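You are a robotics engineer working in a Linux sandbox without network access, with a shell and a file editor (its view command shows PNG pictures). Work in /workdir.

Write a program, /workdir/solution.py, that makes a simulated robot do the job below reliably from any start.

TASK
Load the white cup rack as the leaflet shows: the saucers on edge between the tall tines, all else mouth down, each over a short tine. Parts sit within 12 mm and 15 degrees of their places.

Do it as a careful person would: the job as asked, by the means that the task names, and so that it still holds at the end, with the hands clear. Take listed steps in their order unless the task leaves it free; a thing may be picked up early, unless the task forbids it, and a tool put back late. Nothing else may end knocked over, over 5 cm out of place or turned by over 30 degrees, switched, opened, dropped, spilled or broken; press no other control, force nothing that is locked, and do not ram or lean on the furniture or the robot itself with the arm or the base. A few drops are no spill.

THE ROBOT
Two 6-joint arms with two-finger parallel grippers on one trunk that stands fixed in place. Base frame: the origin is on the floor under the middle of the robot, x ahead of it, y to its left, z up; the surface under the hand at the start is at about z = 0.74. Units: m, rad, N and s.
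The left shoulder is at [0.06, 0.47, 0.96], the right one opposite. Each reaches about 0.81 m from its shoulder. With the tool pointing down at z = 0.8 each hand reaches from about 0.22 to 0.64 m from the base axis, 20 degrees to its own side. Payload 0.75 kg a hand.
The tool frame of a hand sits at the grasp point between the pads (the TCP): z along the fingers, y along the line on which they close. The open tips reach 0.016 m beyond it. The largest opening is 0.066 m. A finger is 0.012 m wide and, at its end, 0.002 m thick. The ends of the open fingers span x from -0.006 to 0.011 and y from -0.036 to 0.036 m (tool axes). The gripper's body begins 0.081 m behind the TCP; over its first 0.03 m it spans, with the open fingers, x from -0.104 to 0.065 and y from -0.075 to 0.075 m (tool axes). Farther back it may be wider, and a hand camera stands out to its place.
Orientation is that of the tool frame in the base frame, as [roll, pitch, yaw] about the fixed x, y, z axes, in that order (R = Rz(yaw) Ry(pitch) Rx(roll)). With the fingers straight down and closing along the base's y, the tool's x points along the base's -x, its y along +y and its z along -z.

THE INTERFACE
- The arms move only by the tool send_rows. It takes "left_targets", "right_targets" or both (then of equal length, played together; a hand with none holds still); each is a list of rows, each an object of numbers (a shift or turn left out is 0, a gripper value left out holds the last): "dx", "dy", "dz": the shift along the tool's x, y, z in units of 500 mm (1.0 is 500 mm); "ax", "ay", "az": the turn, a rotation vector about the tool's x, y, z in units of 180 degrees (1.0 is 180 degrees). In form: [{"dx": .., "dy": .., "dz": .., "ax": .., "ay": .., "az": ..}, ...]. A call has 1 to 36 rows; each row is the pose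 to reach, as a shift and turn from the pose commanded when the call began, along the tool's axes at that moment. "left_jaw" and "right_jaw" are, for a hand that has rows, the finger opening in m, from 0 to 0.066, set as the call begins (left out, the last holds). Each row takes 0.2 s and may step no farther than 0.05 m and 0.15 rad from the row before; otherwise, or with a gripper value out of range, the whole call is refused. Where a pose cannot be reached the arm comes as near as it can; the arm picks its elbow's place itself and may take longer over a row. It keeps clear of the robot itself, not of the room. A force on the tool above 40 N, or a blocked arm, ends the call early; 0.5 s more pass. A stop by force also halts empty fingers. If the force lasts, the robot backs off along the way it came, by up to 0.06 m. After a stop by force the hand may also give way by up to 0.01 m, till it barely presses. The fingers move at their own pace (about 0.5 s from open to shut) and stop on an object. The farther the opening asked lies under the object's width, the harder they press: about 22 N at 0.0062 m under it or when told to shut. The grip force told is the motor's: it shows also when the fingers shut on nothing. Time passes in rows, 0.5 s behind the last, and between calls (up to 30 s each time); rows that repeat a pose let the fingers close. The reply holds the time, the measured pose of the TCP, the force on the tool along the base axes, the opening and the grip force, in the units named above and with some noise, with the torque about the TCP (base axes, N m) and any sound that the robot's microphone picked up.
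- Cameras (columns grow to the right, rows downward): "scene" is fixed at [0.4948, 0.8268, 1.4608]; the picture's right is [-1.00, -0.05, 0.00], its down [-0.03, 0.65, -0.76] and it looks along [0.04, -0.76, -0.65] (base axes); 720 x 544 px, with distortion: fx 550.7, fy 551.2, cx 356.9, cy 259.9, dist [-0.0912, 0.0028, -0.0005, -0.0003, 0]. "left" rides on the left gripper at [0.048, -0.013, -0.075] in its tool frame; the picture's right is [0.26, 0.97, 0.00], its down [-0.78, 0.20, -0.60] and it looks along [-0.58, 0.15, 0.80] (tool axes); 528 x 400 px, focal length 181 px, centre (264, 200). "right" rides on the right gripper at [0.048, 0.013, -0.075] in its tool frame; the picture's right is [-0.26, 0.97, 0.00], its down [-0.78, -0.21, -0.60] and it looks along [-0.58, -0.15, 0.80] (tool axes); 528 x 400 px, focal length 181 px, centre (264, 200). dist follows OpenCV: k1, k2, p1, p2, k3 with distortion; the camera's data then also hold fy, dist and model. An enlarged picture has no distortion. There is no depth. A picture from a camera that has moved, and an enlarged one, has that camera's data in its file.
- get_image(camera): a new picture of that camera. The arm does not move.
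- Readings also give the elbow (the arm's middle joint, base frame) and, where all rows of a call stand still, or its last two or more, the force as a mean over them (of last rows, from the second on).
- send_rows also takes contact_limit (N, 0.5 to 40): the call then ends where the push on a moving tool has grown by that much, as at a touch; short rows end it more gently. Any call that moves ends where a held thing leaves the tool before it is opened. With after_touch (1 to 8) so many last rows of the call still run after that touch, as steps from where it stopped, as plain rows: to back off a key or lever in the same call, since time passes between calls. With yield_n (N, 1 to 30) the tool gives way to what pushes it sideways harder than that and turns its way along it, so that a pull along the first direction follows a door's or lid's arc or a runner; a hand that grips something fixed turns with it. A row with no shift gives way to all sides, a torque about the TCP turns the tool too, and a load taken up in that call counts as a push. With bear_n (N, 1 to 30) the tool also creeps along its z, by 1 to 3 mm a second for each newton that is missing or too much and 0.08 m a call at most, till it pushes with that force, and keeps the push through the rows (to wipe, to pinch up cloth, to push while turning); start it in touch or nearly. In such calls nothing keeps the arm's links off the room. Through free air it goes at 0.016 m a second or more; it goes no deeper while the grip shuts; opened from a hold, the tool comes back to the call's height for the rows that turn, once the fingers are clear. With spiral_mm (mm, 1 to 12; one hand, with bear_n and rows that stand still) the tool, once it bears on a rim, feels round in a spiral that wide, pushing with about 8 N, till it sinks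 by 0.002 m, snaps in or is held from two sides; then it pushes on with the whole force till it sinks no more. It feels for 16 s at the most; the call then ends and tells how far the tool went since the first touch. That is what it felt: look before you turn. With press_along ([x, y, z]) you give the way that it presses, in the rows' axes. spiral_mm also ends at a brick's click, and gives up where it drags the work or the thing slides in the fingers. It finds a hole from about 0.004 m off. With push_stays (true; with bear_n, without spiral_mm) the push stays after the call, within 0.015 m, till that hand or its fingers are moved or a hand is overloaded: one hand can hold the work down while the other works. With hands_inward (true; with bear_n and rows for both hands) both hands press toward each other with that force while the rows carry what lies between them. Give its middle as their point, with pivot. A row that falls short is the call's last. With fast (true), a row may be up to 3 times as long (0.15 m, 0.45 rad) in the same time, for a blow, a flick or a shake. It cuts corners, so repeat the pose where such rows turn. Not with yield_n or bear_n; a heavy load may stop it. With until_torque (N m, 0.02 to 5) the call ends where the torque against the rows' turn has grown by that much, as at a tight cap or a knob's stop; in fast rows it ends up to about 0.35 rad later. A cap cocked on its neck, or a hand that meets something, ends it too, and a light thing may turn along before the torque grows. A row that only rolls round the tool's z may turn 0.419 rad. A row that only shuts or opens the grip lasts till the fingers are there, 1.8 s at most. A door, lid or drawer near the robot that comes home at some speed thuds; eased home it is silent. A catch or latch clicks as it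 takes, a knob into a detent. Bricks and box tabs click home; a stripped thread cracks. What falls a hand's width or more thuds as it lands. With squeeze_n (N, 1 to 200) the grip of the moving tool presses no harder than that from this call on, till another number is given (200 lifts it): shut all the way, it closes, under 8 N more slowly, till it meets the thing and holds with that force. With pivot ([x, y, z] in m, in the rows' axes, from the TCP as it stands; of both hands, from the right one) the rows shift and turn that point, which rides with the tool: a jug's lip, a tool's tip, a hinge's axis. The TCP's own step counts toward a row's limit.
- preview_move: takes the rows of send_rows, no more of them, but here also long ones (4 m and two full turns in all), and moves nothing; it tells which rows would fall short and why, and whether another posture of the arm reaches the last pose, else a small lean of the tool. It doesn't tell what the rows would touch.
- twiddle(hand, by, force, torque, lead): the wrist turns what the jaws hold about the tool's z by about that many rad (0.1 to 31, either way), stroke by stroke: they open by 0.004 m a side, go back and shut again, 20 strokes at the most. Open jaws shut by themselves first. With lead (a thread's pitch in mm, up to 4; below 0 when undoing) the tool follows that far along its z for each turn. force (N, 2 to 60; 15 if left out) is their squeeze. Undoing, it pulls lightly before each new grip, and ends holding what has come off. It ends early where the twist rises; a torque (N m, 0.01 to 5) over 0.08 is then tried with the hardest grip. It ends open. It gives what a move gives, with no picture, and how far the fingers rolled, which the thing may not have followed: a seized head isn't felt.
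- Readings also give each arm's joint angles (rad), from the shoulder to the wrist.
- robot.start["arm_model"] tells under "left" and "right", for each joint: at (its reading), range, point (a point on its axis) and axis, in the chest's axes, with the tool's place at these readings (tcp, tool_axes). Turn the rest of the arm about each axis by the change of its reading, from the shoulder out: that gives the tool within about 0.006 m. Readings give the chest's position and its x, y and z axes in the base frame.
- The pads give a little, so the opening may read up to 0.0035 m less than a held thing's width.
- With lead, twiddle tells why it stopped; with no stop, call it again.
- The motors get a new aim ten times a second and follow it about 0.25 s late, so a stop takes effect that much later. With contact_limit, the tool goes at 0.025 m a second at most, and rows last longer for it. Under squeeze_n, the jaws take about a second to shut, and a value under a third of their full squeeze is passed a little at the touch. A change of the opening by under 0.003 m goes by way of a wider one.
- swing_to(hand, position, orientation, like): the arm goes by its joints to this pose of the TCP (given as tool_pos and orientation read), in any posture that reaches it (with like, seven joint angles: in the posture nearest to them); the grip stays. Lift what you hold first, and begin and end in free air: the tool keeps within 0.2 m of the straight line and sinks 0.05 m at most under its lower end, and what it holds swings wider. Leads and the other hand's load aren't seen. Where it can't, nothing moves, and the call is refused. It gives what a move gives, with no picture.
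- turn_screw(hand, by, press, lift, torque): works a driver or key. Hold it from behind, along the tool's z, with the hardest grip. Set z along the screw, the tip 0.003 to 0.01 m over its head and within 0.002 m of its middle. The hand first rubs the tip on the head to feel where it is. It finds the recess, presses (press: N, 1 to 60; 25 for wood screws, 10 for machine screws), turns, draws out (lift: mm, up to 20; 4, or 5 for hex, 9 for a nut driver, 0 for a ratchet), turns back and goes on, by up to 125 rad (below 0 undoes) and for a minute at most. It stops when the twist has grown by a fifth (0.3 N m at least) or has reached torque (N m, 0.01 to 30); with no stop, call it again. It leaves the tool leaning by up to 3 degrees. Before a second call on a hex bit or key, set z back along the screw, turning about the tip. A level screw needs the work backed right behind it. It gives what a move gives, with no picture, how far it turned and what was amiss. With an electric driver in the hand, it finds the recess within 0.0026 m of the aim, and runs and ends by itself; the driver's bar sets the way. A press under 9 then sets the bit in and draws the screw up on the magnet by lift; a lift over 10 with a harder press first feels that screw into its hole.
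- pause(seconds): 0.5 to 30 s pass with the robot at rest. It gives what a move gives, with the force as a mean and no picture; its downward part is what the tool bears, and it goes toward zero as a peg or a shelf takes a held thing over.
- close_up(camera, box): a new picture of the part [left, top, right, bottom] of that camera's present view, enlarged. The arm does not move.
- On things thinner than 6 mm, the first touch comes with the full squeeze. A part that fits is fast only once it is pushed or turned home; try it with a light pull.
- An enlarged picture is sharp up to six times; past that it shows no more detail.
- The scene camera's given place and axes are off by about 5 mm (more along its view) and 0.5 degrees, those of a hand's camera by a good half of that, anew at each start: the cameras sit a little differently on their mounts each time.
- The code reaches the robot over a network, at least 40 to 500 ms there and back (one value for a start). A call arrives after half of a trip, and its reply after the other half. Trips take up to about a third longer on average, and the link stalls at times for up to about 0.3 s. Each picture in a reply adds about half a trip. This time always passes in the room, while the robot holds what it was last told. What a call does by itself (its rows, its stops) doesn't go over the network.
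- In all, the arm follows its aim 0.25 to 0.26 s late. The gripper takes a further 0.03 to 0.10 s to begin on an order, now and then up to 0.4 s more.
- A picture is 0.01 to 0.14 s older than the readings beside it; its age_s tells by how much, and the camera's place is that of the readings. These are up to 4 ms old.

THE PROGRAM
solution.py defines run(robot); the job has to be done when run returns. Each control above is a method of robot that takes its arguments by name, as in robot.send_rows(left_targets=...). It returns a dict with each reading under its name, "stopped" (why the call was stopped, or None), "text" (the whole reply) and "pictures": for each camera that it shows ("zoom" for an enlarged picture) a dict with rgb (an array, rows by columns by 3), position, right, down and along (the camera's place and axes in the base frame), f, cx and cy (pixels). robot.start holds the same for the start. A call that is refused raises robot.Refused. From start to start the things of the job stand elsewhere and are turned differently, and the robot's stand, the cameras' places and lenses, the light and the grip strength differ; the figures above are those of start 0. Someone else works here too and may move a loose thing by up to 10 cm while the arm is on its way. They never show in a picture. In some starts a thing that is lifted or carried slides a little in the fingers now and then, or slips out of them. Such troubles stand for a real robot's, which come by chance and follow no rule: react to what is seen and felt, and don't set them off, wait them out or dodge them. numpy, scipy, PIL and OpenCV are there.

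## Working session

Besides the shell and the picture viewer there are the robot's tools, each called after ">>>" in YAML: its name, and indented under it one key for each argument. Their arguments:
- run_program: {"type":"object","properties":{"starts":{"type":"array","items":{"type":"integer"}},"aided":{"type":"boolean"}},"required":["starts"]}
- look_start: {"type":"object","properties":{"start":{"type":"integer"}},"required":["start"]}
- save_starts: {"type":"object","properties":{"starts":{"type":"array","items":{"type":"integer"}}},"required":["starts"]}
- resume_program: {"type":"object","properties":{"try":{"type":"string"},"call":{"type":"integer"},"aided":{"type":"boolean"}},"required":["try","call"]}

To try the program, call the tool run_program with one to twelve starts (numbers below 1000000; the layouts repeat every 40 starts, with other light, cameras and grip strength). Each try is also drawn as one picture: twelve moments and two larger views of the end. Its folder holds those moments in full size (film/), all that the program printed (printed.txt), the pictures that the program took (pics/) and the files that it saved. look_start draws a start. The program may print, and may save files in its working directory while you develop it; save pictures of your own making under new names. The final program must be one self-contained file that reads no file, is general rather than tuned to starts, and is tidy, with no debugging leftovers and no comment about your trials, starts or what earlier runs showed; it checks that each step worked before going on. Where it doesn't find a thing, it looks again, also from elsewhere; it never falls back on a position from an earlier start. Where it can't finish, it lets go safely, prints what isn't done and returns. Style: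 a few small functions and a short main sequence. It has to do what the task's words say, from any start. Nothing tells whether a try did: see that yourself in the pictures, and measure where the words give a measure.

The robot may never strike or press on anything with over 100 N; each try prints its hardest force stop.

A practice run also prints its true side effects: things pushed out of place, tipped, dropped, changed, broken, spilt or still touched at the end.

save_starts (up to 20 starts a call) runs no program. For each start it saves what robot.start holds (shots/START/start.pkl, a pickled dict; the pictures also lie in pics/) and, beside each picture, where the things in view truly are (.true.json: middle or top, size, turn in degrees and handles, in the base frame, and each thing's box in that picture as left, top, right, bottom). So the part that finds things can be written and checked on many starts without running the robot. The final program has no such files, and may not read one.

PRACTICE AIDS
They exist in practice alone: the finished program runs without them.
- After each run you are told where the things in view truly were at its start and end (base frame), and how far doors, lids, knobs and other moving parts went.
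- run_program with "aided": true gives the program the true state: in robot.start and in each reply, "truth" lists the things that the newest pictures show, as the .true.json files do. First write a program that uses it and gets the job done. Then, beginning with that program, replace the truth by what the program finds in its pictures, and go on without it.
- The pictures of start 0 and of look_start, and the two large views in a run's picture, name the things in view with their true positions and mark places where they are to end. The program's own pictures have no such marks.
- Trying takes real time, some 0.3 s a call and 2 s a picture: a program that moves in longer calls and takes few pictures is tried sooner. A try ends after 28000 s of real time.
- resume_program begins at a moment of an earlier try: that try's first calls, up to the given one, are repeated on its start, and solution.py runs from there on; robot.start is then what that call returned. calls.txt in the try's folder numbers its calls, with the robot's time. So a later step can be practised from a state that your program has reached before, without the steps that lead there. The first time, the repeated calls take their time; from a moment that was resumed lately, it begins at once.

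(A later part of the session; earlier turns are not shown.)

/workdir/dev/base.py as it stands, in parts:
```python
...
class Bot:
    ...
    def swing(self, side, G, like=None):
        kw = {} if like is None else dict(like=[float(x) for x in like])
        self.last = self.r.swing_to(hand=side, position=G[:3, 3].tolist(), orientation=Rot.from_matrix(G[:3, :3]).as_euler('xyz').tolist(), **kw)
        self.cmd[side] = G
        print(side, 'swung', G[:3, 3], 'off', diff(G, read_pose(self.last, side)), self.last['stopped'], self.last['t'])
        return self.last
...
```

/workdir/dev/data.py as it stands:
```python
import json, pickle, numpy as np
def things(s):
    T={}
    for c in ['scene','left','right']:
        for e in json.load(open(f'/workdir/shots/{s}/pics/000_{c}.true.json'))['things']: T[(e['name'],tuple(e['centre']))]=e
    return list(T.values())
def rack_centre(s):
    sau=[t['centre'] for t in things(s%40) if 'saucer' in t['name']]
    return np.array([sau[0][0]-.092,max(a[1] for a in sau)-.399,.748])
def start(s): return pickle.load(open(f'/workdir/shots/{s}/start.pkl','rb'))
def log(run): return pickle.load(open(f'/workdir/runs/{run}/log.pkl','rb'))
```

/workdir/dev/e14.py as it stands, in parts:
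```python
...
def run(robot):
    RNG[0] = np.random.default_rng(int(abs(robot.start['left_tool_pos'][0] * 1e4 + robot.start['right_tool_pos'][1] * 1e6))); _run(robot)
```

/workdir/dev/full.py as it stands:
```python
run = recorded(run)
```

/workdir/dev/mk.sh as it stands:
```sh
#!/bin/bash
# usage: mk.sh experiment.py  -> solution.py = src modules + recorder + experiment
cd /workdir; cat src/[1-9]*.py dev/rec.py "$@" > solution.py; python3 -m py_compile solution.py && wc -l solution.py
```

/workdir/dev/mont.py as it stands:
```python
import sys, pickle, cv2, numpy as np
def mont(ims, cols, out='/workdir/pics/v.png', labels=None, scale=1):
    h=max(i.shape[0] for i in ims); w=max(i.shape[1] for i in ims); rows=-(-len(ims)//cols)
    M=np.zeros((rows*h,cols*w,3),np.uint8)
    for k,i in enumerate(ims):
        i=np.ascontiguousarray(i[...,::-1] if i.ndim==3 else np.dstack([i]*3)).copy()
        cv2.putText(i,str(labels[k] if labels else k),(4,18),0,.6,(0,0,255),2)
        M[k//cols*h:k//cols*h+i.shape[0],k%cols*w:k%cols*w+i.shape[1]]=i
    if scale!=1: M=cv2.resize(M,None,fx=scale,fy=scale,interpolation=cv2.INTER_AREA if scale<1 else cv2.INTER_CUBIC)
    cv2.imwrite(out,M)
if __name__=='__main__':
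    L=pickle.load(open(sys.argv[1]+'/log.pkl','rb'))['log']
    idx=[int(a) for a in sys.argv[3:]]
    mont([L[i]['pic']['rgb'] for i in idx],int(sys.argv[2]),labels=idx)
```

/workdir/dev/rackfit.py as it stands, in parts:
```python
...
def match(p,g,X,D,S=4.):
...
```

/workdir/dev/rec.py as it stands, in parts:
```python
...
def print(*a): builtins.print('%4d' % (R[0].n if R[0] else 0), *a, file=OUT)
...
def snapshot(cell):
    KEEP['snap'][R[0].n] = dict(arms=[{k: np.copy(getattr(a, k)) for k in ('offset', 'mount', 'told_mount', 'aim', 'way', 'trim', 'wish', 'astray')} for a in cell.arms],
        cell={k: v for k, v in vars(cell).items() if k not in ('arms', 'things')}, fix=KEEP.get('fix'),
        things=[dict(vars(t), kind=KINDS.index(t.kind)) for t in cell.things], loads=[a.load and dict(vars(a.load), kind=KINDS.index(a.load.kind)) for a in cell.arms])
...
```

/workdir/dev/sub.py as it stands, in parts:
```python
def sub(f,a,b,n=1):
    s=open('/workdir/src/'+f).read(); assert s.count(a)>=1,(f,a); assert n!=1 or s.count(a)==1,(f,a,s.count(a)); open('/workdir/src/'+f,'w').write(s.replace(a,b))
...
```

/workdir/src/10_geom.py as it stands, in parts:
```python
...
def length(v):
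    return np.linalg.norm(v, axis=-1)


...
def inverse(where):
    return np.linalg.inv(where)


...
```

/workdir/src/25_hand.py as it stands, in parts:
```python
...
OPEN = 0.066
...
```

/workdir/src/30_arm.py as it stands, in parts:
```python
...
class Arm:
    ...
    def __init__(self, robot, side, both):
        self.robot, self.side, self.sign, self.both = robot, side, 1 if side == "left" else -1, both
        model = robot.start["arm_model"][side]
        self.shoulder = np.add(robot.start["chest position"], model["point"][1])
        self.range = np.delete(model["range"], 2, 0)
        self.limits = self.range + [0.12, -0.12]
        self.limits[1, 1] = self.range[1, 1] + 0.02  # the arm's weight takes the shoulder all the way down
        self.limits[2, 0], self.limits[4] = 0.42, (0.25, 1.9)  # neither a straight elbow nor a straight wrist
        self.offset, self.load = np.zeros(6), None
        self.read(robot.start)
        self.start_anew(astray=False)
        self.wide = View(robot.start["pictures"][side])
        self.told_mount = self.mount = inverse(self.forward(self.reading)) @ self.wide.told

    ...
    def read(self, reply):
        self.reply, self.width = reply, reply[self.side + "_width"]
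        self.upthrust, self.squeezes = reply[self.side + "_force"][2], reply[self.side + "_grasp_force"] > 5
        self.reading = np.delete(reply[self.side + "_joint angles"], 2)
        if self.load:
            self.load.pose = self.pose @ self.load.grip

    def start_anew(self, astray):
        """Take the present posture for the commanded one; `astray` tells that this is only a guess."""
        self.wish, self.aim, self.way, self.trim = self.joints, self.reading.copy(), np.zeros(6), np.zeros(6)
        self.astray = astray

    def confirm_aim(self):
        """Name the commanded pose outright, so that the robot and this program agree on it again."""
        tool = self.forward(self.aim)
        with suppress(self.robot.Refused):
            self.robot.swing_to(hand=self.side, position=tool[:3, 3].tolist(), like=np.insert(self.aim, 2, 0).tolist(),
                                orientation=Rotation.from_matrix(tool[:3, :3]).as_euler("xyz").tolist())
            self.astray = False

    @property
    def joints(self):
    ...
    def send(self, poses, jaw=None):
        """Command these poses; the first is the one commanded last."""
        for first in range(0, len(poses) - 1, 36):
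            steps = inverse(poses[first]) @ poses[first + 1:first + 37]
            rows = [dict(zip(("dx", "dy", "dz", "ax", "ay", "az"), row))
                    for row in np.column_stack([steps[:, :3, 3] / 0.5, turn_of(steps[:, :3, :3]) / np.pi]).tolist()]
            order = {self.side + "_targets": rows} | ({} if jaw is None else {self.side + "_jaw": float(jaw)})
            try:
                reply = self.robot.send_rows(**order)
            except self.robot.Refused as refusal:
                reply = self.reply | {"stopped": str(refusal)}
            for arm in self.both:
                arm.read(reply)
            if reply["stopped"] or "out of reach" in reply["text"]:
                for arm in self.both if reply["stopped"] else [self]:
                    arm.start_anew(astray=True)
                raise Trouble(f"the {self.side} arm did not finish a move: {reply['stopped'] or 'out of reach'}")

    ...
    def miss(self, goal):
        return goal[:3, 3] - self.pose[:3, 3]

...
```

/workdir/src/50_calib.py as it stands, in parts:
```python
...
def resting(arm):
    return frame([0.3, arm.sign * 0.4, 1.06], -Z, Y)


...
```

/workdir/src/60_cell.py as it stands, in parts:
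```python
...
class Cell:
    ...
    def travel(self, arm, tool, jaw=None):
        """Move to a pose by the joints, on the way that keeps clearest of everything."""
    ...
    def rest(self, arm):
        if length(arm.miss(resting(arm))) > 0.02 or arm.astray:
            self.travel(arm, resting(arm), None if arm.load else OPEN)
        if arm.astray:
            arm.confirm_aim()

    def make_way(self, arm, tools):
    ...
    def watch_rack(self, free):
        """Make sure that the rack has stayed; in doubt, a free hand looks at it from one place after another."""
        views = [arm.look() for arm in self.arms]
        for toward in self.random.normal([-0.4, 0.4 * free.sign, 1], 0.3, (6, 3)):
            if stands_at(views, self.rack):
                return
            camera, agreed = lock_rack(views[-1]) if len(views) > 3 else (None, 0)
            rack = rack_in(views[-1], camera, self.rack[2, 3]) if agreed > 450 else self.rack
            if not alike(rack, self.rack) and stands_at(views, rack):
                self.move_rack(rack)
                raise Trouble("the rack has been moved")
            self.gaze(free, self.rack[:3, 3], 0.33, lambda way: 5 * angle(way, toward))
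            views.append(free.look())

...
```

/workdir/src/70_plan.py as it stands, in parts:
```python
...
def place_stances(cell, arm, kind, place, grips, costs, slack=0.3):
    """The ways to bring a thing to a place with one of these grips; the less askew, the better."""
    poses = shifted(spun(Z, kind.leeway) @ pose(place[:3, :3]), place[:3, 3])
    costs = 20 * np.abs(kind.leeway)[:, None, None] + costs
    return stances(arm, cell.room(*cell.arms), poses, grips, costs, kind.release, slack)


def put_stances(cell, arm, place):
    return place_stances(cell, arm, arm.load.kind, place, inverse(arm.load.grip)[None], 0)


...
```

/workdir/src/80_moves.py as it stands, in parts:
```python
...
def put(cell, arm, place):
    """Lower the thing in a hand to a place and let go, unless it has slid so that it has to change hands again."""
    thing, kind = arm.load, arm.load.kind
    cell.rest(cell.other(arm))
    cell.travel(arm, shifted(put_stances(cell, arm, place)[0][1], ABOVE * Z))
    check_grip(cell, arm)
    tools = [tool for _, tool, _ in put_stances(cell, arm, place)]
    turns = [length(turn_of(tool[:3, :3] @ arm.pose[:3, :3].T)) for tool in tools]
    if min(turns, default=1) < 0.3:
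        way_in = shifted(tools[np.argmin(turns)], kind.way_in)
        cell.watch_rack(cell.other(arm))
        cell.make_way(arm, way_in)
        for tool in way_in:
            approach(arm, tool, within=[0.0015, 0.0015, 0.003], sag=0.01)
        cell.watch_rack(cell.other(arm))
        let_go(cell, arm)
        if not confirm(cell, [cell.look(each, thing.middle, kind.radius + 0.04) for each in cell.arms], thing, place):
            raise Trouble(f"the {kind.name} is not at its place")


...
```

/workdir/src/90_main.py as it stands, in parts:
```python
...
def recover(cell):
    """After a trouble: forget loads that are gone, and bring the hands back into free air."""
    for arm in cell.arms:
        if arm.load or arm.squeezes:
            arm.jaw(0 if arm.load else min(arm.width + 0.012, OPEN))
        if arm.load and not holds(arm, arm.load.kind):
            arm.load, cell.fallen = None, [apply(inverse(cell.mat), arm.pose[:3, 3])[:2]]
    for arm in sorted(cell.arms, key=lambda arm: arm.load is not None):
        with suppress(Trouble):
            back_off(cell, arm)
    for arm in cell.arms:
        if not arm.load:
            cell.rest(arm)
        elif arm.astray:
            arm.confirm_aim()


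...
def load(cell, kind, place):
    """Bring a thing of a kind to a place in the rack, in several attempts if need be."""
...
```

```bash
cd /workdir; export OMP_NUM_THREADS=1 OPENBLAS_NUM_THREADS=1; cat > /tmp/t3.py <<'E'
exec(open('/workdir/dev/lib.py').read())
D=data.log('027_start80'); S=D['keep']['settle']
for s in S[-62:-22]: print(s[0],s[1][:3],s[2][:3],s[3].round(2),s[4])
for n in range(1228,1238):
    nm,k,o=D['log'][n-1]
    if 'right_width' in o: print(n,nm,o['right_joint angles'],o['right_force'],o['left_tool_pos'],o['left_force'])
E
python3 /tmp/t3.py | tr -s ' '
```

```text
2 [-0.2 1.6 -4.1] [ 1. -0.6 -4. ] [ 0.93 0.94 1. -0.4 0.66 0.79] [-1. 1. -1. -1. -1. 1.]
0 [-0.9 0.2 -0.7] [-0.9 0.2 -0.7] [ 0.93 0.97 1.02 -0.43 0.6 0.82] [-1. 1. 1. -1. -1. 1.]
0 [-1.1 -0.5 -2.1] [-1.1 -0.5 -2.1] [ 0.9 0.8 1.23 -0.48 0.76 0.98] [ 1. 1. 1. -1. -1. 1.]
2 [-3. 0.1 -2.5] [ 0.9 -1.5 -0.7] [ 0.89 0.9 1.13 -0.51 0.79 1.05] [-1. 1. -1. -1. 1. -1.]
0 [-1.4 -0.6 -3.1] [-1.4 -0.6 -3.1] [ 0.8 0.75 1.17 -0.02 0.72 -0. ] [-1. 1. -1. 1. -1. -1.]
0 [-0.6 -0.2 -2.5] [-0.6 -0.2 -2.5] [ 0.8 0.82 1.19 -0.02 0.63 0. ] [-1. 1. 1. -1. -1. 1.]
0 [-0.6 0.1 -0.6] [-0.6 0.1 -0.6] [ 0.8 0.87 1.2 -0.02 0.57 0. ] [-1. 1. 1. -1. -1. 1.]
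0 [ 0.5 -0.7 0.8] [ 0.5 -0.7 0.8] [ 0.5 0.6 1.51 -0. 0.97 -0.06] [ 1. 1. 1. -1. -1. 1.]
0 [-1.1 -0.6 -0.5] [-1.1 -0.6 -0.5] [ 0.5 0.66 1.53 0. 0.9 -0.09] [ 1. 1. 1. 1. -1. -1.]
0 [ 0.2 0. -1.6] [ 0.2 0. -1.6] [ 0.56 0.81 1.01 0.83 1.06 -1.31] [ 1. 1. -1. 1. -1. 1.]
1 [ 1.2 0.5 -1.7] [ 0.5 0.4 -1.5] [ 0.6 0.91 0.91 0.83 1.02 -1.28] [ 1. 1. -1. 1. 1. 1.]
1 [-1.1 -2.7 -1.1] [-0.3 -0.2 -2.8] [0.62 0.91 0.81 0.78 1.04 0.2 ] [ 1. 1. -1. -1. -1. 1.]
1 [0.2 0.3 2. ] [-0.1 0.4 -0.4] [0.65 1.02 0.67 0.76 1.05 0.25] [ 1. 1. 1. 1. 1. -1.]
3 [-1.7 0.2 -7.4] [-0.5 0.3 -8.4] [ 0.75 1.02 0.6 -0.1 1.58 -1.57] [ 1. -1. 1. 1. -1. 1.]
2 [ -4.3 -4.5 -19.3] [ 0.2 -0.3 -10.8] [ 0.75 1.06 0.67 -0.11 1.47 -1.55] [ 1. 1. -1. 1. 1. 1.]
0 [ 0.4 -2. -0.7] [ 0.4 -2. -0.7] [ 0.75 1.07 0.71 -0.11 1.41 -1.55] [ 1. 1. 1. 1. -1. 1.]
1 [ 0.6 -2.1 -9.7] [ 0.4 -1.3 -1.8] [ 0.32 0.57 1.58 -0.01 1.06 0.12] [ 1. 1. -1. 1. 1. 1.]
2 [ -6.4 -2.4 -12.2] [ 0.7 1.1 -0.5] [0.32 0.65 1.59 0. 0.97 0.2 ] [ 1. 1. -1. 1. 1. 1.]
2 [6. 0.5 9.2] [-0.2 -0. -0.4] [0.45 0.85 1.27 1.61 1.18 1.46] [ 1. 1. 1. 1. -1. -1.]
3 [ 0.5 -0.3 3.5] [-1.5 -0.2 -0.6] [0.51 0.91 1.17 1.63 1.14 1.5 ] [ 1. 1. 1. 1. 1. -1.]
2 [ -3.5 -2.1 -17.1] [ 0. 0.1 -0.8] [ 1.16 0.67 1.81 -2.27 1. 2.16] [ 1. 1. -1. 1. 1. -1.]
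2 [ -0.3 0.1 -13.3] [ 0.8 -0.3 -1.2] [ 1.1 0.77 1.61 -2.29 0.91 2.11] [ 1. 1. -1. 1. 1. 1.]
1 [ 6. -0.7 10.9] [ 0.6 0.8 -0. ] [0.43 0.74 1.19 1.03 1.1 2.05] [ 1. 1. 1. 1. -1. -1.]
3 [1.5 0.9 3.7] [ 0. -1.9 1.5] [0.48 0.81 1.14 1.05 1.05 2.06] [ 1. 1. -1. 1. 1. -1.]
3 [ 5.3 -1.2 6.2] [1.7 0. 2.5] [ 0.98 0.95 0.69 -0.18 1.33 -2.41] [ 1. 1. 1. -1. -1. -1.]
3 [-0.1 3.2 -5.5] [-0.3 0.9 -7.5] [ 0.98 0.98 0.81 -0.19 1.17 -2.38] [ 1. 1. -1. 1. 1. 1.]
0 [-0.5 0.5 -2.3] [-0.5 0.5 -2.3] [ 0.98 1.02 0.82 -0.2 1.13 -2.38] [ 1. 1. 1. -1. -1. 1.]
1 [-0.5 -2.5 -9.6] [-0.5 -0.4 -1.2] [ 0.62 0.47 1.76 -0.06 0.95 -0.04] [ 1. 1. -1. 1. 1. 1.]
1 [ -6.4 -2.2 -10.9] [ 0.3 -0.5 -1.8] [ 0.62 0.53 1.78 -0.06 0.86 -0. ] [-1. 1. -1. 1. 1. 1.]
2 [4.9 0.8 5.8] [ 0.7 -0.6 0.3] [ 0.59 0.81 1.07 0.87 1.2 -1.42] [ 1. 1. 1. 1. -1. -1.]
2 [0.3 1.6 1.7] [-0.5 -0.7 -1.5] [ 0.64 0.87 1.06 0.9 1.12 -1.43] [ 1. 1. -1. 1. 1. -1.]
2 [ 0.5 -3.3 -19.5] [-0.6 -0.2 -2.5] [ 0.67 0.96 0.61 0.55 1.18 -2.61] [ 1. 1. -1. -1. 1. 1.]
2 [ -0.9 -0.6 -21. ] [0. 0.3 0.9] [ 0.7 1.09 0.44 0.54 1.2 -2.55] [-1. 1. -1. -1. 1. 1.]
2 [ -3.1 -2.9 -16.4] [ 0.1 -0.3 -10.2] [0.77 0.85 0.91 0.06 1.5 1.53] [-1. 1. -1. 1. 1. 1.]
1 [ -2.6 -2.8 -15. ] [ -0.2 -0.9 -11.8] [0.77 0.9 0.98 0.06 1.37 1.52] [-1. 1. -1. 1. 1. -1.]
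0 [-0.6 -0.4 -1.1] [-0.6 -0.4 -1.1] [0.77 0.92 1. 0.07 1.33 1.52] [-1. 1. 1. 1. -1. -1.]
1 [ -2.6 -3.2 -15.4] [-0. -0.5 -1.2] [0.8 0.82 1.09 0. 1.27 1.35] [ 1. 1. -1. -1. 1. 1.]
2 [ -1.5 -3.2 -10.8] [-0.6 1.1 -0.7] [0.8 0.87 1.1 0. 1.22 1.38] [ 1. 1. -1. -1. 1. 1.]
0 [ 0.9 -0.8 0.6] [ 0.9 -0.8 0.6] [ 0.8 0.76 1.05 -0.03 1.39 0.35] [ 1. -1. 1. -1. -1. 1.]
2 [ -2.9 -2.9 -16.3] [ 0.1 1.5 -9.7] [ 0.8 0.85 1.07 -0.03 1.3 0.36] [ 1. 1. -1. -1. 1. 1.]
1228 send_rows [0.791, 0.75, 0.0, 1.012, 0.009, 1.428, 0.086] [-8.6, -6.9, 0.1] [0.4798, 0.0372, 0.9257] [-12.8, 8.6, 4.1]
1233 send_rows [0.801, 0.752, 0.0, 1.054, -0.007, 1.37, 0.353] [5.5, 4.5, 3.9] [0.4803, 0.0368, 0.9262] [-8.5, 6.3, 2.6]
1234 send_rows [0.803, 0.841, 0.0, 1.103, -0.007, 1.264, 0.353] [4.9, 4.0, 4.7] [0.4804, 0.0367, 0.9262] [-8.1, 4.8, 3.1]
1235 send_rows [0.803, 0.841, 0.0, 1.091, -0.007, 1.271, 0.361] [-14.7, -15.7, 0.9] [0.4804, 0.0366, 0.9261] [-7.5, 5.4, 3.4]
1236 send_rows [0.803, 0.843, 0.0, 1.075, -0.002, 1.279, 0.365] [-16.8, -18.4, 0.8] [0.4805, 0.0365, 0.926] [-3.2, 2.7, 4.2]
1237 send_rows [0.803, 0.855, 0.0, 1.126, -0.005, 1.206, 0.375] [8.0, 8.3, 22.0] [0.4804, 0.0364, 0.9259] [-2.7, 2.1, 3.3]
```

```bash
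cd /workdir; export OMP_NUM_THREADS=1 OPENBLAS_NUM_THREADS=1; awk '$1>=985 && $1<=1030' runs/027_start80/out.txt | sed 's/true-est.*//' | tr -s ' ' | cut -c1-150; cat > /tmp/t3.py <<'E'
exec(open('/workdir/dev/lib.py').read())
D=data.log('027_start80')
for n in range(996,1024):
    nm,k,o=D['log'][n-1]
    if 'right_width' in o: print(n,nm,k,o['text'].split('\n')[0][:200],o['stopped'],o['left_tool_pos'],o['right_tool_pos'])
import collections,re
C=collections.Counter()
for r in sorted(glob.glob('/workdir/runs/02[4567]_*')):
    D=pickle.load(open(r+'/log.pkl','rb'))
    for nm,k,o in D['log']:
        if nm in('send_rows','swing_to'):
            for l in o['text'].split('\n'):
                if not re.match(r'(t|left_[a-z_ ]*|right_[a-z_ ]*|chest [a-z]*):',l): C[re.sub(r'-?[\d.]+','#',l)[:220]]+=1
for k,v in C.most_common(30): print(v,k)
E
python3 /tmp/t3.py | tr -s ' '
```

```text
 987 check right w 40.9 moved [-0.2 2.9 4. 0.1 1.3 1.1] phi 173 h -2 off 3.0 fit 0.69 
 989 put
 993 check right w 40.9 moved [-1.9 0.5 -1.3 1.6 1.2 1.6] phi 172 h -3 off 4.1 fit 0.64 
 993 put
1000 check right w 40.9 moved [-0.9 -3.4 -3.4 -2.6 -2.5 0.7] phi 172 h -2 off 1.7 fit 0.68 
1000 put
1006 check right w 40.7 moved [ 0.9 1.7 3. -1.4 0.7 -1. ] phi 173 h -2 off 2.1 fit 0.60 
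1009 made way
1013 approach missed [-1.7 0.2 -7.4] [-0.5 0.3 -8.4 -0.2 0.5 0.1] force [-2.6, -2.0, -1.8] q2 0.60
1016 approach missed [ -4.3 -4.5 -19.3] [ 0.2 -0.3 -10.8 -0.6 0.5 -0.1] force [-23.7, -20.5, -0.1] q2 0.67
1019 letting go 
1023 verified g cup [-0.6 -0.5 0.2 0.3 0.2 -1.5] fit 0.66 
1023 ==== load egg cup [-99. -65. 30.] t 2703
1027 scan g cup [-122. -280. 25.] 0.65 t4; g cup [ -42. -372. 23.] 0.66 t1;
996 send_rows {} t: 2637.1 None [0.2914, 0.4058, 1.0609] [0.4885, -0.0927, 0.876]
997 send_rows {'left_jaw': 0.066} t: 2645.2 None [0.4319, 0.0305, 0.9175] [0.4885, -0.0934, 0.877]
998 send_rows {'left_jaw': 0.066} t: 2647.0 None [0.3862, -0.0126, 0.877] [0.4885, -0.0935, 0.8774]
1001 send_rows {'left_jaw': 0.066} t: 2658.5 None [0.3421, 0.4301, 1.0365] [0.4887, -0.0936, 0.8802]
1002 send_rows {'left_jaw': 0.066} t: 2660.4 None [0.2934, 0.4037, 1.0616] [0.4888, -0.0936, 0.8806]
1003 send_rows {} t: 2668.1 None [0.2923, 0.404, 1.0616] [0.4934, -0.0895, 0.8778]
1004 send_rows {'left_jaw': 0.066} t: 2676.1 None [0.3809, -0.0746, 0.9363] [0.493, -0.0888, 0.8767]
1009 send_rows {'left_jaw': 0.066} t: 2686.1 None [0.2933, 0.4039, 1.0627] [0.4926, -0.0888, 0.8753]
1010 send_rows {} t: 2687.4 None [0.2931, 0.404, 1.0624] [0.4915, -0.0859, 0.8573]
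1011 send_rows {} t: 2689.1 None [0.2932, 0.4043, 1.0624] [0.4923, -0.0846, 0.8571]
1012 send_rows {} t: 2690.4 None [0.2932, 0.4044, 1.0624] [0.4923, -0.0847, 0.857]
1013 send_rows {} t: 2691.6 None [0.2932, 0.4044, 1.0624] [0.4929, -0.0857, 0.8569]
1014 send_rows {} t: 2693.3 None [0.2933, 0.4044, 1.0624] [0.4895, -0.0906, 0.8009]
1015 send_rows {} t: 2694.6 None [0.2933, 0.4044, 1.0624] [0.4929, -0.0876, 0.8086]
1016 send_rows {} t: 2695.8 None [0.2931, 0.4044, 1.0623] [0.4939, -0.0866, 0.8097]
1017 send_rows {} t: 2697.3 None [0.2931, 0.4043, 1.0623] [0.4936, -0.0873, 0.7903]
1020 send_rows {'right_jaw': 0.0537} t: 2701.2 None [0.2931, 0.4042, 1.0623] [0.4937, -0.0869, 0.7906]
1021 send_rows {} t: 2703.4 None [0.2931, 0.4041, 1.0623] [0.4928, -0.0871, 0.8511]
11870 right joints allow a turn about the tool's z of: [#, #]
11154 left joints allow a turn about the tool's z of: [#, #]
2146 stops so far: #, the hardest at # N
39 left hand out of reach, approached as far as the arm can: row # (row #: the arm would meet the other arm; short by # m and # rad)
12 stopped in row # (right hand): the force on the tool passed its limit at # N (the readings are from after the stop); the commanded pose is now the measured one
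2 stopped in row # (left hand): the held thing left the tool; the commanded pose is now the measured one
1 right hand out of reach, approached as far as the arm can: row # (row #: the arm would meet the other arm; short by # m and # rad)
1 stopped in row # (left hand): the force on the tool passed its limit at # N (the readings are from after the stop); the commanded pose is now the measured one
1 right hand out of reach, approached as far as the arm can: row # (row #: the arm can't take that pose from this posture; short by # m and # rad)
1 stopped in row # (right hand): the held thing left the tool; the commanded pose is now the measured one
```

```bash
cd /workdir; export OMP_NUM_THREADS=1 OPENBLAS_NUM_THREADS=1; cat > /tmp/t3.py <<'E'
exec(open('/workdir/dev/lib.py').read())
D=data.log('027_start80')
for n,S in sorted(D['keep']['snap'].items()):
    if n<560 or n>1180: continue
    o=next(D['log'][i][2] for i in range(n-1,0,-1) if 'left_width' in D['log'][i][2])
    print(n,*[(1000*(np.delete(o[s+'_joint angles'],2)-a['aim'])).round().astype(int) for s,a in zip(('left','right'),S['arms'])],o['left_joint angles'][2],o['right_joint angles'][2])
for r in sorted(glob.glob('/workdir/runs/02[4567]_*')):
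    D=pickle.load(open(r+'/log.pkl','rb'))
    L=[i+1 for i,(nm,k,o) in enumerate(D['log']) if 'out of reach' in o['text']]
    if L: print(r,L)
E
python3 /tmp/t3.py | tr -s ' '
```

```text
576 [ 1 7 18 -5 -4 -1] [ 1 58 10 -4 6 2] 0.0 0.0
587 [-2 17 1 1 4 -5] [ 1 55 21 2 -6 2] 0.0 0.0
600 [ 1 11 15 2 -5 -8] [ 6 30 -10 5 2 0] 0.0 0.0
613 [ 5 21 5 1 -8 -5] [ 1 16 2 -5 1 3] 0.0 0.0
617 [-2 5 18 9 3 -8] [ 3 6 30 -1 -14 -9] 0.0 0.0
622 [-3 0 15 7 3 1] [-1 51 7 -8 -7 0] 0.0 0.0
629 [-3 3 20 -8 1 3] [ -2 29 -23 4 17 -6] 0.0 0.0
635 [ 1 -1 7 -2 -1 2] [ 0 17 -4 0 7 0] 0.0 0.0
640 [-1 1 -2 1 1 -2] [ 0 3 12 0 -7 0] 0.0 0.0
645 [ 1 3 2 -1 -1 0] [ 2 16 -2 -1 9 -2] 0.0 0.0
649 [ -1 10 8 -10 9 6] [ 4 63 -12 -5 14 0] 0.0 0.0
654 [-2 7 18 8 -1 -2] [ 2 61 -15 -13 2 9] 0.0 0.0
659 [ -2 16 1 -13 13 6] [-2 7 27 2 -8 -9] 0.0 0.0
664 [-4 5 6 6 -4 -3] [-2 52 6 -8 -5 -7] 0.0 0.0
677 [-2 3 6 -1 -1 -1] [ 0 5 9 0 -5 0] 0.0 0.0
696 [-1 3 4 -1 -1 -2] [ 2 56 19 -1 -7 0] 0.0 0.0
708 [-1 6 2 -1 -1 -2] [ 1 58 17 -8 -5 7] 0.0 0.0
719 [ 0 7 14 -1 -5 -4] [ 6 31 -8 1 -2 4] 0.0 0.0
734 [-2 54 13 -3 -7 5] [-3 13 1 -7 6 6] 0.0 0.0
745 [-4 17 1 0 1 -6] [ 2 53 20 -1 -1 2] 0.0 0.0
756 [ 0 13 4 -7 6 0] [-1 21 2 0 0 -5] 0.0 0.0
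769 [-1 21 -1 2 -1 -6] [ 1 16 5 9 3 -5] 0.0 0.0
819 [-11 9 3 2 -1 -13] [-2 56 18 -1 -2 4] 0.0 0.0
834 [-2 10 8 -3 2 -5] [ 4 56 5 -6 6 0] 0.0 0.0
845 [ 5 19 -1 2 2 3] [ 2 43 13 5 -5 -2] 0.0 0.0
857 [ -2 17 -6 -11 0 2] [-1 19 2 1 0 -5] 0.0 0.0
861 [-2 12 10 -1 7 3] [-5 6 -5 -5 4 -1] 0.0 0.0
903 [-4 17 -2 2 -1 -4] [ 2 51 25 4 -6 2] 0.0 0.0
918 [ -4 9 -4 -12 -3 7] [-1 48 22 2 -3 -3] 0.0 0.0
929 [-6 9 9 4 4 -6] [-2 47 17 0 -6 -4] 0.0 0.0
941 [-1 16 3 -9 0 -1] [-2 24 0 0 -7 -5] 0.0 0.0
945 [ 0 14 2 -5 0 -1] [-2 9 16 -8 5 -9] 0.0 0.0
950 [-1 12 5 -5 2 2] [ 0 9 10 8 1 2] 0.0 0.0
964 [-2 24 -4 6 1 -4] [ 0 16 5 -3 3 -1] 0.0 0.0
968 [-2 5 12 -4 1 -6] [ -1 5 21 1 -10 -5] 0.0 0.0
974 [ 0 6 11 -3 -10 -2] [ 0 15 6 1 0 1] 0.0 0.0
981 [-3 6 11 -1 5 4] [ 1 44 9 0 -7 -4] 0.0 0.0
989 [-2 24 -4 2 -1 -2] [ 1 13 22 3 -12 5] 0.0 0.0
993 [ -4 5 11 -2 0 -12] [ 0 52 2 -2 4 3] 0.0 0.0
1000 [-3 7 10 4 1 -2] [ 3 48 3 -1 -1 -3] 0.0 0.0
1023 [-6 3 -8 6 2 0] [ 0 91 -6 0 9 2] 0.0 0.0
1036 [-5 3 -8 6 1 0] [ 0 75 7 -17 5 3] 0.0 0.0
1052 [ -3 9 -19 -9 -6 9] [ 12 59 -12 -11 -2 0] 0.0 0.0
1057 [ -6 19 -41 -5 24 -2] [ -4 34 4 -29 -6 10] 0.0 0.0
1073 [ -6 15 -16 4 2 1] [ -3 34 15 -5 -19 13] 0.0 0.0
1077 [ 0 -16 -8 5 -6 7] [ 2 36 22 -7 -5 13] 0.0 0.0
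1082 [ -8 -14 -13 -7 -6 7] [ -2 75 22 -13 -8 21] 0.0 0.0
1098 [ -3 10 -18 -6 0 8] [ 15 58 -12 -19 0 10] 0.0 0.0
1121 [ -5 64 -47 -11 28 3] [ -4 40 -8 -26 -9 10] 0.0 0.0
1135 [-6 7 -8 5 1 -5] [ 1 78 6 -9 3 5] 0.0 0.0
1150 [ -4 10 -14 -7 3 10] [ 15 56 -8 -14 -2 0] 0.0 0.0
1165 [ 1 12 -6 6 -6 8] [ 2 53 8 -6 4 -7] 0.0 0.0
/workdir/runs/024_start46 [264, 267, 270, 273, 276, 279, 282, 285, 288, 291, 292, 295, 298, 301, 304, 307, 310, 313, 316, 319, 320, 323, 326, 329, 332, 335, 338, 341, 344, 347, 348, 351, 354, 357, 360, 363, 366, 369, 372, 375]
/workdir/runs/026_start80 [891]
```

```bash
cd /workdir; awk '$1>=1163' runs/027_start113/out.txt | grep -v "approach missed\|refined\|before closing\| check \|closed\|handover\| put$" | sed 's/true-est.*//' | tr -s ' ' | cut -c1-100 | awk '{k=$2 $3 $4; if (k!=l) print; l=k}' | head -50; cat src/10_geom.py | sed -n 1,141p | grep -n "def \|^[A-Z]"; grep -A3 "def shortfall" src/10_geom.py
```

```text
1163 NOT THERE aucer [-6.3 -7.9 2.8 -2.1 -4.5 1.9] fit 0.22 
1171 verified aucer [-4.2 -6.7 1.5 1. -0.4 2. ] fit 0.28 
1171 NOT THERE aucer [-5.5 -8.9 2. -0.2 1. -0.3] fit 0.43 
1179 NOT THERE o cup [ -8.6 -12.1 0.4 0.5 -1.3 -5.1] fit 0.48 
1200 NOT THERE glass [-8.1 -9.9 -0.2 -0.5 0.6 12.4] fit 0.51 
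1220 NOT THERE g cup [-9.7 -8. -1. -0.4 -0.6 -2.8] fit 0.64 
1237 ==== load saucer [74.3 12.5 69. ] t 2790
1241 scan aucer [ 67. 139. 71.] 0.42 t89; aucer [66. 49. 71.] 0.42 t89; aucer [66. 5. 70.] 0.40 t88;
1241 the saucer cannot be reached
1244 rack view 2 False [ 8. 10. 0. 0. 0. 0.]
1246 rack view 3 False [ 8. 10. 0. 0. 0. 0.]
1248 rack view 4 False [ 8. 10. 0. 0. 0. 0.]
1250 rack view 5 False [ 8. 10. 0. 0. 0. 0.]
1252 rack view 6 False [ 8. 10. 0. 0. 0. 0.]
1254 rack view 7 False [ 8. 10. 0. 0. 0. 0.]
1260 scan aucer [ 67. 139. 71.] 0.42 t89; aucer [66. 49. 71.] 0.42 t89; aucer [66. 5. 70.] 0.40 t88;
1264 the saucer cannot be reached
1267 rack view 2 False [ 8. 10. 0. 0. 0. 0.]
1269 rack view 3 False [ 8. 10. 0. 0. 0. 0.]
1271 rack view 4 False [ 8. 10. 0. 0. 0. 0.]
1273 rack view 5 False [ 8. 10. 0. 0. 0. 0.]
1275 rack view 6 False [ 8. 10. 0. 0. 0. 0.]
1275 the rack has been moved
1276 ==== load saucer [74.3 57.5 69. ] t 2889
1276 ==== load espresso cup [-33. 53.5 35. ] t 2889
1276 ==== load shot glass [ 99. -65. 38.] t 2889
1276 ==== load egg cup [-33. -65. 30.] t 2889
1276 ==== inspect t 2889
1278 rack view 2 False [ 0.5 0.6 0. 0. 0. -0.2]
1280 rack view 3 True [ 0.5 0.6 0. 0. 0. -0.2]
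1284 verified aucer [-0.3 1.5 0.5 -1.6 1.3 0.4] fit 0.44 
1284 verified aucer [-0.1 1.6 0.3 -0.3 0.7 0.7] fit 0.45 
1284 verified aucer [-0.2 1.9 0.6 -2.1 -1.5 -0. ] fit 0.36 
1288 verified o cup [-1.1 1.4 0.3 1.3 -1.1 1.5] fit 0.48 
1293 verified glass [-0.9 -0.5 0.2 -0.4 0.6 -5.3] fit 0.51 
1293 verified glass [-1. -1.1 -0.3 -0.1 1.1 0.3] fit 0.54 
1293 verified glass [-2.1 -0.6 0.5 -0.2 0.5 -2.3] fit 0.51 
1293 verified glass [-0.1 -0.2 0. -0.2 -0.1 6.8] fit 0.56 
1297 verified g cup [-2.3 1.4 -0.8 0.1 -0.3 3.9] fit 0.64 
1298 end t 2935 cpu 514 rss 322 wall 2474
13:X, Y, Z = np.eye(3)
26:def length(v):
30:def unit(v):
34:def turn(vector):
40:def turn_of(matrix):
44:def angle(a, b):
48:def pose(rotation, position=(0, 0, 0)):
54:def spun(axis, angles):
59:def small(six):
64:def frame(position, z, y):
71:def moved(by):
75:def shifted(where, by):
79:def backed(tool, by):
84:def apply(where, points):
89:def inverse(where):
93:def between(a, b, step, step_turn):
101:def pairs(a, b):
106:def grid(*values):
110:def shortfall(value, wanted):
115:def descend(cost, rounds, count=80):
125:def circle(count):
129:def ring(count):
134:def segment(a, b, spacing):
138:def box(low, high, spacing):
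def shortfall(value, wanted):
    """A cost that is 0 from the wanted value up and 1 at a value of 0."""
    return np.maximum(0, 1 - value / wanted) ** 2
```

```bash
cd /workdir; cat dev/sub.py; cat > /tmp/e.py <<'E'
exec(open('dev/sub.py').read())
sub('30_arm.py','''        self.start_anew(astray=False)
''','''        self.start_anew()
''')
sub('30_arm.py','''    def start_anew(self, astray):
        """Take the present posture for the commanded one; `astray` tells that this is only a guess."""
        self.wish, self.aim, self.way, self.trim = self.joints, self.reading.copy(), np.zeros(6), np.zeros(6)
        self.astray = astray
''','''    def start_anew(self):
        """Take the present posture for the commanded one."""
        self.wish, self.aim, self.way, self.trim = self.joints, self.reading.copy(), np.zeros(6), np.zeros(6)
''')
sub('30_arm.py','''            self.astray = False

''','''
''')
sub('30_arm.py','arm.start_anew(astray=True)','arm.start_anew()')
sub('60_cell.py','''        if length(arm.miss(resting(arm))) > 0.02 or arm.astray:
            self.travel(arm, resting(arm), None if arm.load else OPEN)
        if arm.astray:
            arm.confirm_aim()
''','''        if length(arm.miss(resting(arm))) > 0.02:
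            self.travel(arm, resting(arm), None if arm.load else OPEN)
            arm.confirm_aim()
''')
sub('60_cell.py','agreed > 450','agreed > 350')
sub('90_main.py','''            cell.rest(arm)
        elif arm.astray:
            arm.confirm_aim()
''','''            cell.rest(arm)
        arm.confirm_aim()
''')
sub('70_plan.py','''def put_stances(cell, arm, place):
    return place_stances(cell, arm, arm.load.kind, place, inverse(arm.load.grip)[None], 0)''','''def put_stances(cell, arm, place, slack=0.3):
    return place_stances(cell, arm, arm.load.kind, place, inverse(arm.load.grip)[None], 0, slack)''')
sub('80_moves.py','tools = [tool for _, tool, _ in put_stances(cell, arm, place)]','tools = [tool for _, tool, _ in put_stances(cell, arm, place, slack=1)]')
E
python3 /tmp/e.py; sed -i "s/, 'wish', 'astray')/, 'wish')/" dev/rec.py; grep -n astray src/* dev/*.py; cat dev/kin.py | head -60
```

```text
def sub(f,a,b,n=1):
    s=open('/workdir/src/'+f).read(); assert s.count(a)>=1,(f,a); assert n!=1 or s.count(a)==1,(f,a,s.count(a)); open('/workdir/src/'+f,'w').write(s.replace(a,b))
def cut(f,a,b,new):
    s=open('/workdir/src/'+f).read(); i=s.index(a); j=s.index(b,i) if b else len(s); open('/workdir/src/'+f,'w').write(s[:i]+new+s[j:])
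dev/e11.py:11:    r = a.reading; t = R[0].t; a.astray = True; a.confirm_aim(); print('confirm', a.astray, R[0].t - t, 1000 * (np.delete(LOG[-1][2]['right_joint angles'], 2) - r), [l for l in LOG[-1][2]['text'].split('\n') if ':' not in l[:22]])
dev/e11.py:15:    except Trouble as e: print(e, a.astray, b.astray)
"""kinematic dry run of the planner: python3 kin.py starts..."""
import sys,time,traceback
exec(open('/workdir/dev/lib.py').read())
N=dict(rows=0,calls=0)
def send(self,poses,jaw=None):
    self.upthrust=0; N['rows']+=len(poses); N['calls']+=1
    self.reading=self.aim.copy()
    if self.load: self.load.pose=self.pose@self.load.grip
    if jaw is not None: self.width=jaw if jaw>0 else (.0045 if CUR[0] is SAUCER else 2*CUR[0].radius-.005)
Arm.send=send; Arm.lead=lambda self,q:q.copy(); Arm.settle=lambda *a,**k:True; Arm.confirm_aim=lambda s:None; in_hand=either_way=lambda v,k,T,g:T@g; Beaker.well_held=Saucer.well_held=lambda *a:True
Cell.look=lambda *a:type('V',(),dict(pose=a[1].pose@a[1].mount,eye=(a[1].pose@a[1].mount)[:3,3],without=lambda p:None,shows=lambda p:True)); Cell.watch_rack=lambda *a:None
refine=lambda views,kind,g,*a,**k:g
fitness=lambda *a,**k:np.array([1.])
detect=lambda *a:[]
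LEAF={0:(.25,-.0435,-12),2:(.273,0,14),5:(.266,-.025,3),9:(.269,.095,-2),13:(.279,.131,-20),24:(.277,.016,6),26:(.256,0,1),27:(.273,-.01,10),31:(.2615,.068,13),32:(.258,-.062,0),38:(.227,.071,5)}
CUR=[None]; TXT=[]; FARS=pickle.load(open('/workdir/dev/far.pkl','rb'))
def phi(kind,g):
    z=g[:3,2]; return '%d/%d'%(np.degrees(angle(z,-Z)),1000*apply(g,PAD)[2]) if kind is not SAUCER else '%d'%np.degrees(angle(z*[1,1,0],-apply(g,PAD)*[1,1,0]))
def wrap(name,f):
    g=globals()[name]
    def h(*a,**k):
        r=g(*a,**k); f(r,*a); return r
    globals()[name]=h
def on_close(r,arm,thing): TXT.append('%s%s@%d e%.2f'%(arm.side[0],phi(thing.kind,inverse(thing.grip)),np.degrees(angle(arm.pose[:3,2],-Z)),arm.joints[2]))
wrap('close_on',on_close)
LAST=[None]
def on_st(r,arm,room,where,grips,costs,opening,*a):
    if r: LAST[0]=(r[0][0],1000*room(arm.points(arm.solve(r[0][1]),opening)),np.degrees(angle(r[0][1][:3,2],-Z)))
wrap('stances',on_st)
PICK=[None]
wrap('pick_stance',lambda r,*a:PICK.__setitem__(0,r))
wrap('pick',lambda r,*a:TXT.append('(c%.1f w%d)'%(PICK[0][0],1000*PICK[0][2])))
wrap('meeting',lambda r,*a:r is None and TXT.append('NOMEET%s'%a[-1]))
wrap('put',lambda r,*a:TXT.append('put(c%.1f f%d t%d e%.2f)'%(*LAST[0],a[1].joints[2])))
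def dry(s,kinds=KINDS):
    global calibrate,find_leaflet
    rack=moved(data.rack_centre(s)+[.002,0,0]); st=data.start(s); rng=np.random.default_rng(s)
    calibrate=lambda arms:(rack,[]); l=LEAF.get(s,(.3,.05,0)); find_leaflet=lambda *a:rack@pose(turn(np.radians(l[2])*Z),[l[0],l[1],-.008])
    arms=both_arms(Fake(st))
    for a in arms: a.swing(a.solve(resting(a)))
    cell=Cell(arms)
    for t in data.things(s):
        if t['name']=='cup rack': continue
        k=KINDS_BY[t['name']]; c=np.array(t['centre'])
        R=turn(np.pi/2*X) if k is SAUCER else np.eye(3) if t['tilt']<30 else turn((rng.normal()*.1+(0 if c[0]-rack[0,3]>.2 else -1.57))*Z)@turn(1.47*Y)
        P=pose(R,c)
        if s in FARS and k is GLASS and length((rack@FARS[s])[:3,3]-c)<.02: P=rack@FARS[s]
        cell.things.append(Thing(k,P,.6))
    t0=time.process_time()
    for kind in KINDS:
        CUR[0]=kind
        for place in kind.places:
            if not cell.loose(kind): continue
            TXT.clear(); t=time.process_time()
            if kind not in kinds:
                th=cell.loose(kind)[0]; th.pose=cell.rack@place; th.loaded=True; continue
            load(cell,kind,place); ok=cell.filled(place); print(s,kind.name[-5:],'ok' if ok else 'FAIL','%.0fs'%(time.process_time()-t),*TXT)
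        for a in arms: cell.rest(a)
    inspect(cell); clear_hands(cell)
    print(s,'cpu %.0f'%(time.process_time()-t0),N); N.update(rows=0,calls=0)
```

```bash
cd /workdir; export OMP_NUM_THREADS=1 OPENBLAS_NUM_THREADS=1; ls runs | grep -E "^0(2[14567])_" | sed 's/.*start//' | awk '{c[$1%40]++} END{for(i=0;i<40;i++) printf "%d:%d ", i, c[i]; print ""}'; time python3 dev/kin.py 5 2>&1 | cut -c1-140 | tail -20; cat src/[1-9]*.py | awk 'length>120'; dev/mk.sh dev/full.py
```

```text
0:2 1:1 2:1 3:1 4:1 5:1 6:2 7:1 8:1 9:1 10:1 11:1 12:1 13:1 14:1 15:1 16:1 17:1 18:1 19:1 20:1 21:1 22:1 23:1 24:1 25:1 26:1 27:1 28:1 29:1 30:1 31:1 32:1 33:1 34:1 35:1 36:1 37:1 38:1 39:1 
5 aucer ok 2s l30@18 e1.22 (c2.4 w22) put(c1.7 f10 t61 e0.97)
5 aucer ok 2s l30@18 e1.17 (c1.4 w22) put(c0.8 f14 t46 e0.95)
5 aucer ok 1s l15@19 e1.14 (c0.7 w22) put(c0.4 f14 t32 e0.80)
5 aucer ok 1s l15@19 e1.03 (c0.7 w22) put(c0.4 f14 t32 e1.06)
5 o cup ok 10s l0/2@0 e1.57 (c3.9 w66) r135/-10@66 e1.22 put(c1.6 f13 t45 e0.96)
5 o cup ok 8s l0/2@0 e1.66 (c5.0 w66) r90/1@44 e1.13 l165/-9@79 e1.41 put(c0.2 f12 t15 e1.50)
5 o cup ok 8s l0/2@0 e1.97 (c4.6 w66) r90/-9@46 e1.12 l180/-9@69 e1.90 put(c0.1 f18 t0 e1.16)
5 o cup ok 8s l0/1@0 e2.07 (c6.1 w66) r89/1@44 e1.13 l165/-9@79 e1.41 put(c1.3 f9 t14 e1.62)
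5 glass ok 9s r119/-12@35 e2.15 (c4.9 w66) put(c3.0 f17 t60 e1.05)
5 glass ok 9s r83/15@22 e0.89 (c5.0 w54) l59/-13@77 e1.78 r149/-13@56 e1.01 put(c1.9 f9 t30 e0.78)
5 glass ok 3s r0/0@0 e1.36 (c3.9 w66) l135/-13@66 e1.37 put(c1.7 f11 t45 e0.93)
5 glass ok 8s r29/12@29 e1.02 (c8.4 w66) l180/-12@83 e1.98 r90/0@35 e0.82 l0/12@69 e1.94 r149/-13@79 e1.21 put(c0.4 f12 t30 e1.17)
5 g cup ok 8s r0/1@0 e1.74 (c2.3 w66) l149/1@64 e1.86 put(c0.3 f13 t30 e1.11)
5 g cup ok 7s r0/9@0 e1.37 (c6.5 w66) l89/0@44 e1.01 r180/-7@69 e1.34 put(c1.1 f9 t0 e0.67)
5 g cup ok 6s r0/1@0 e1.58 (c2.5 w66) l165/-8@75 e1.20 put(c0.1 f12 t15 e0.83)
5 g cup ok 8s r0/10@0 e1.98 (c8.2 w66) l90/0@44 e1.01 r180/-7@69 e1.34 put(c2.8 f6 t0 e1.11)
5 cpu 98 {'rows': 5701, 'calls': 444}
1749 solution.py
real	1m43.561s
user	1m37.308s
sys	0m1.453s
```

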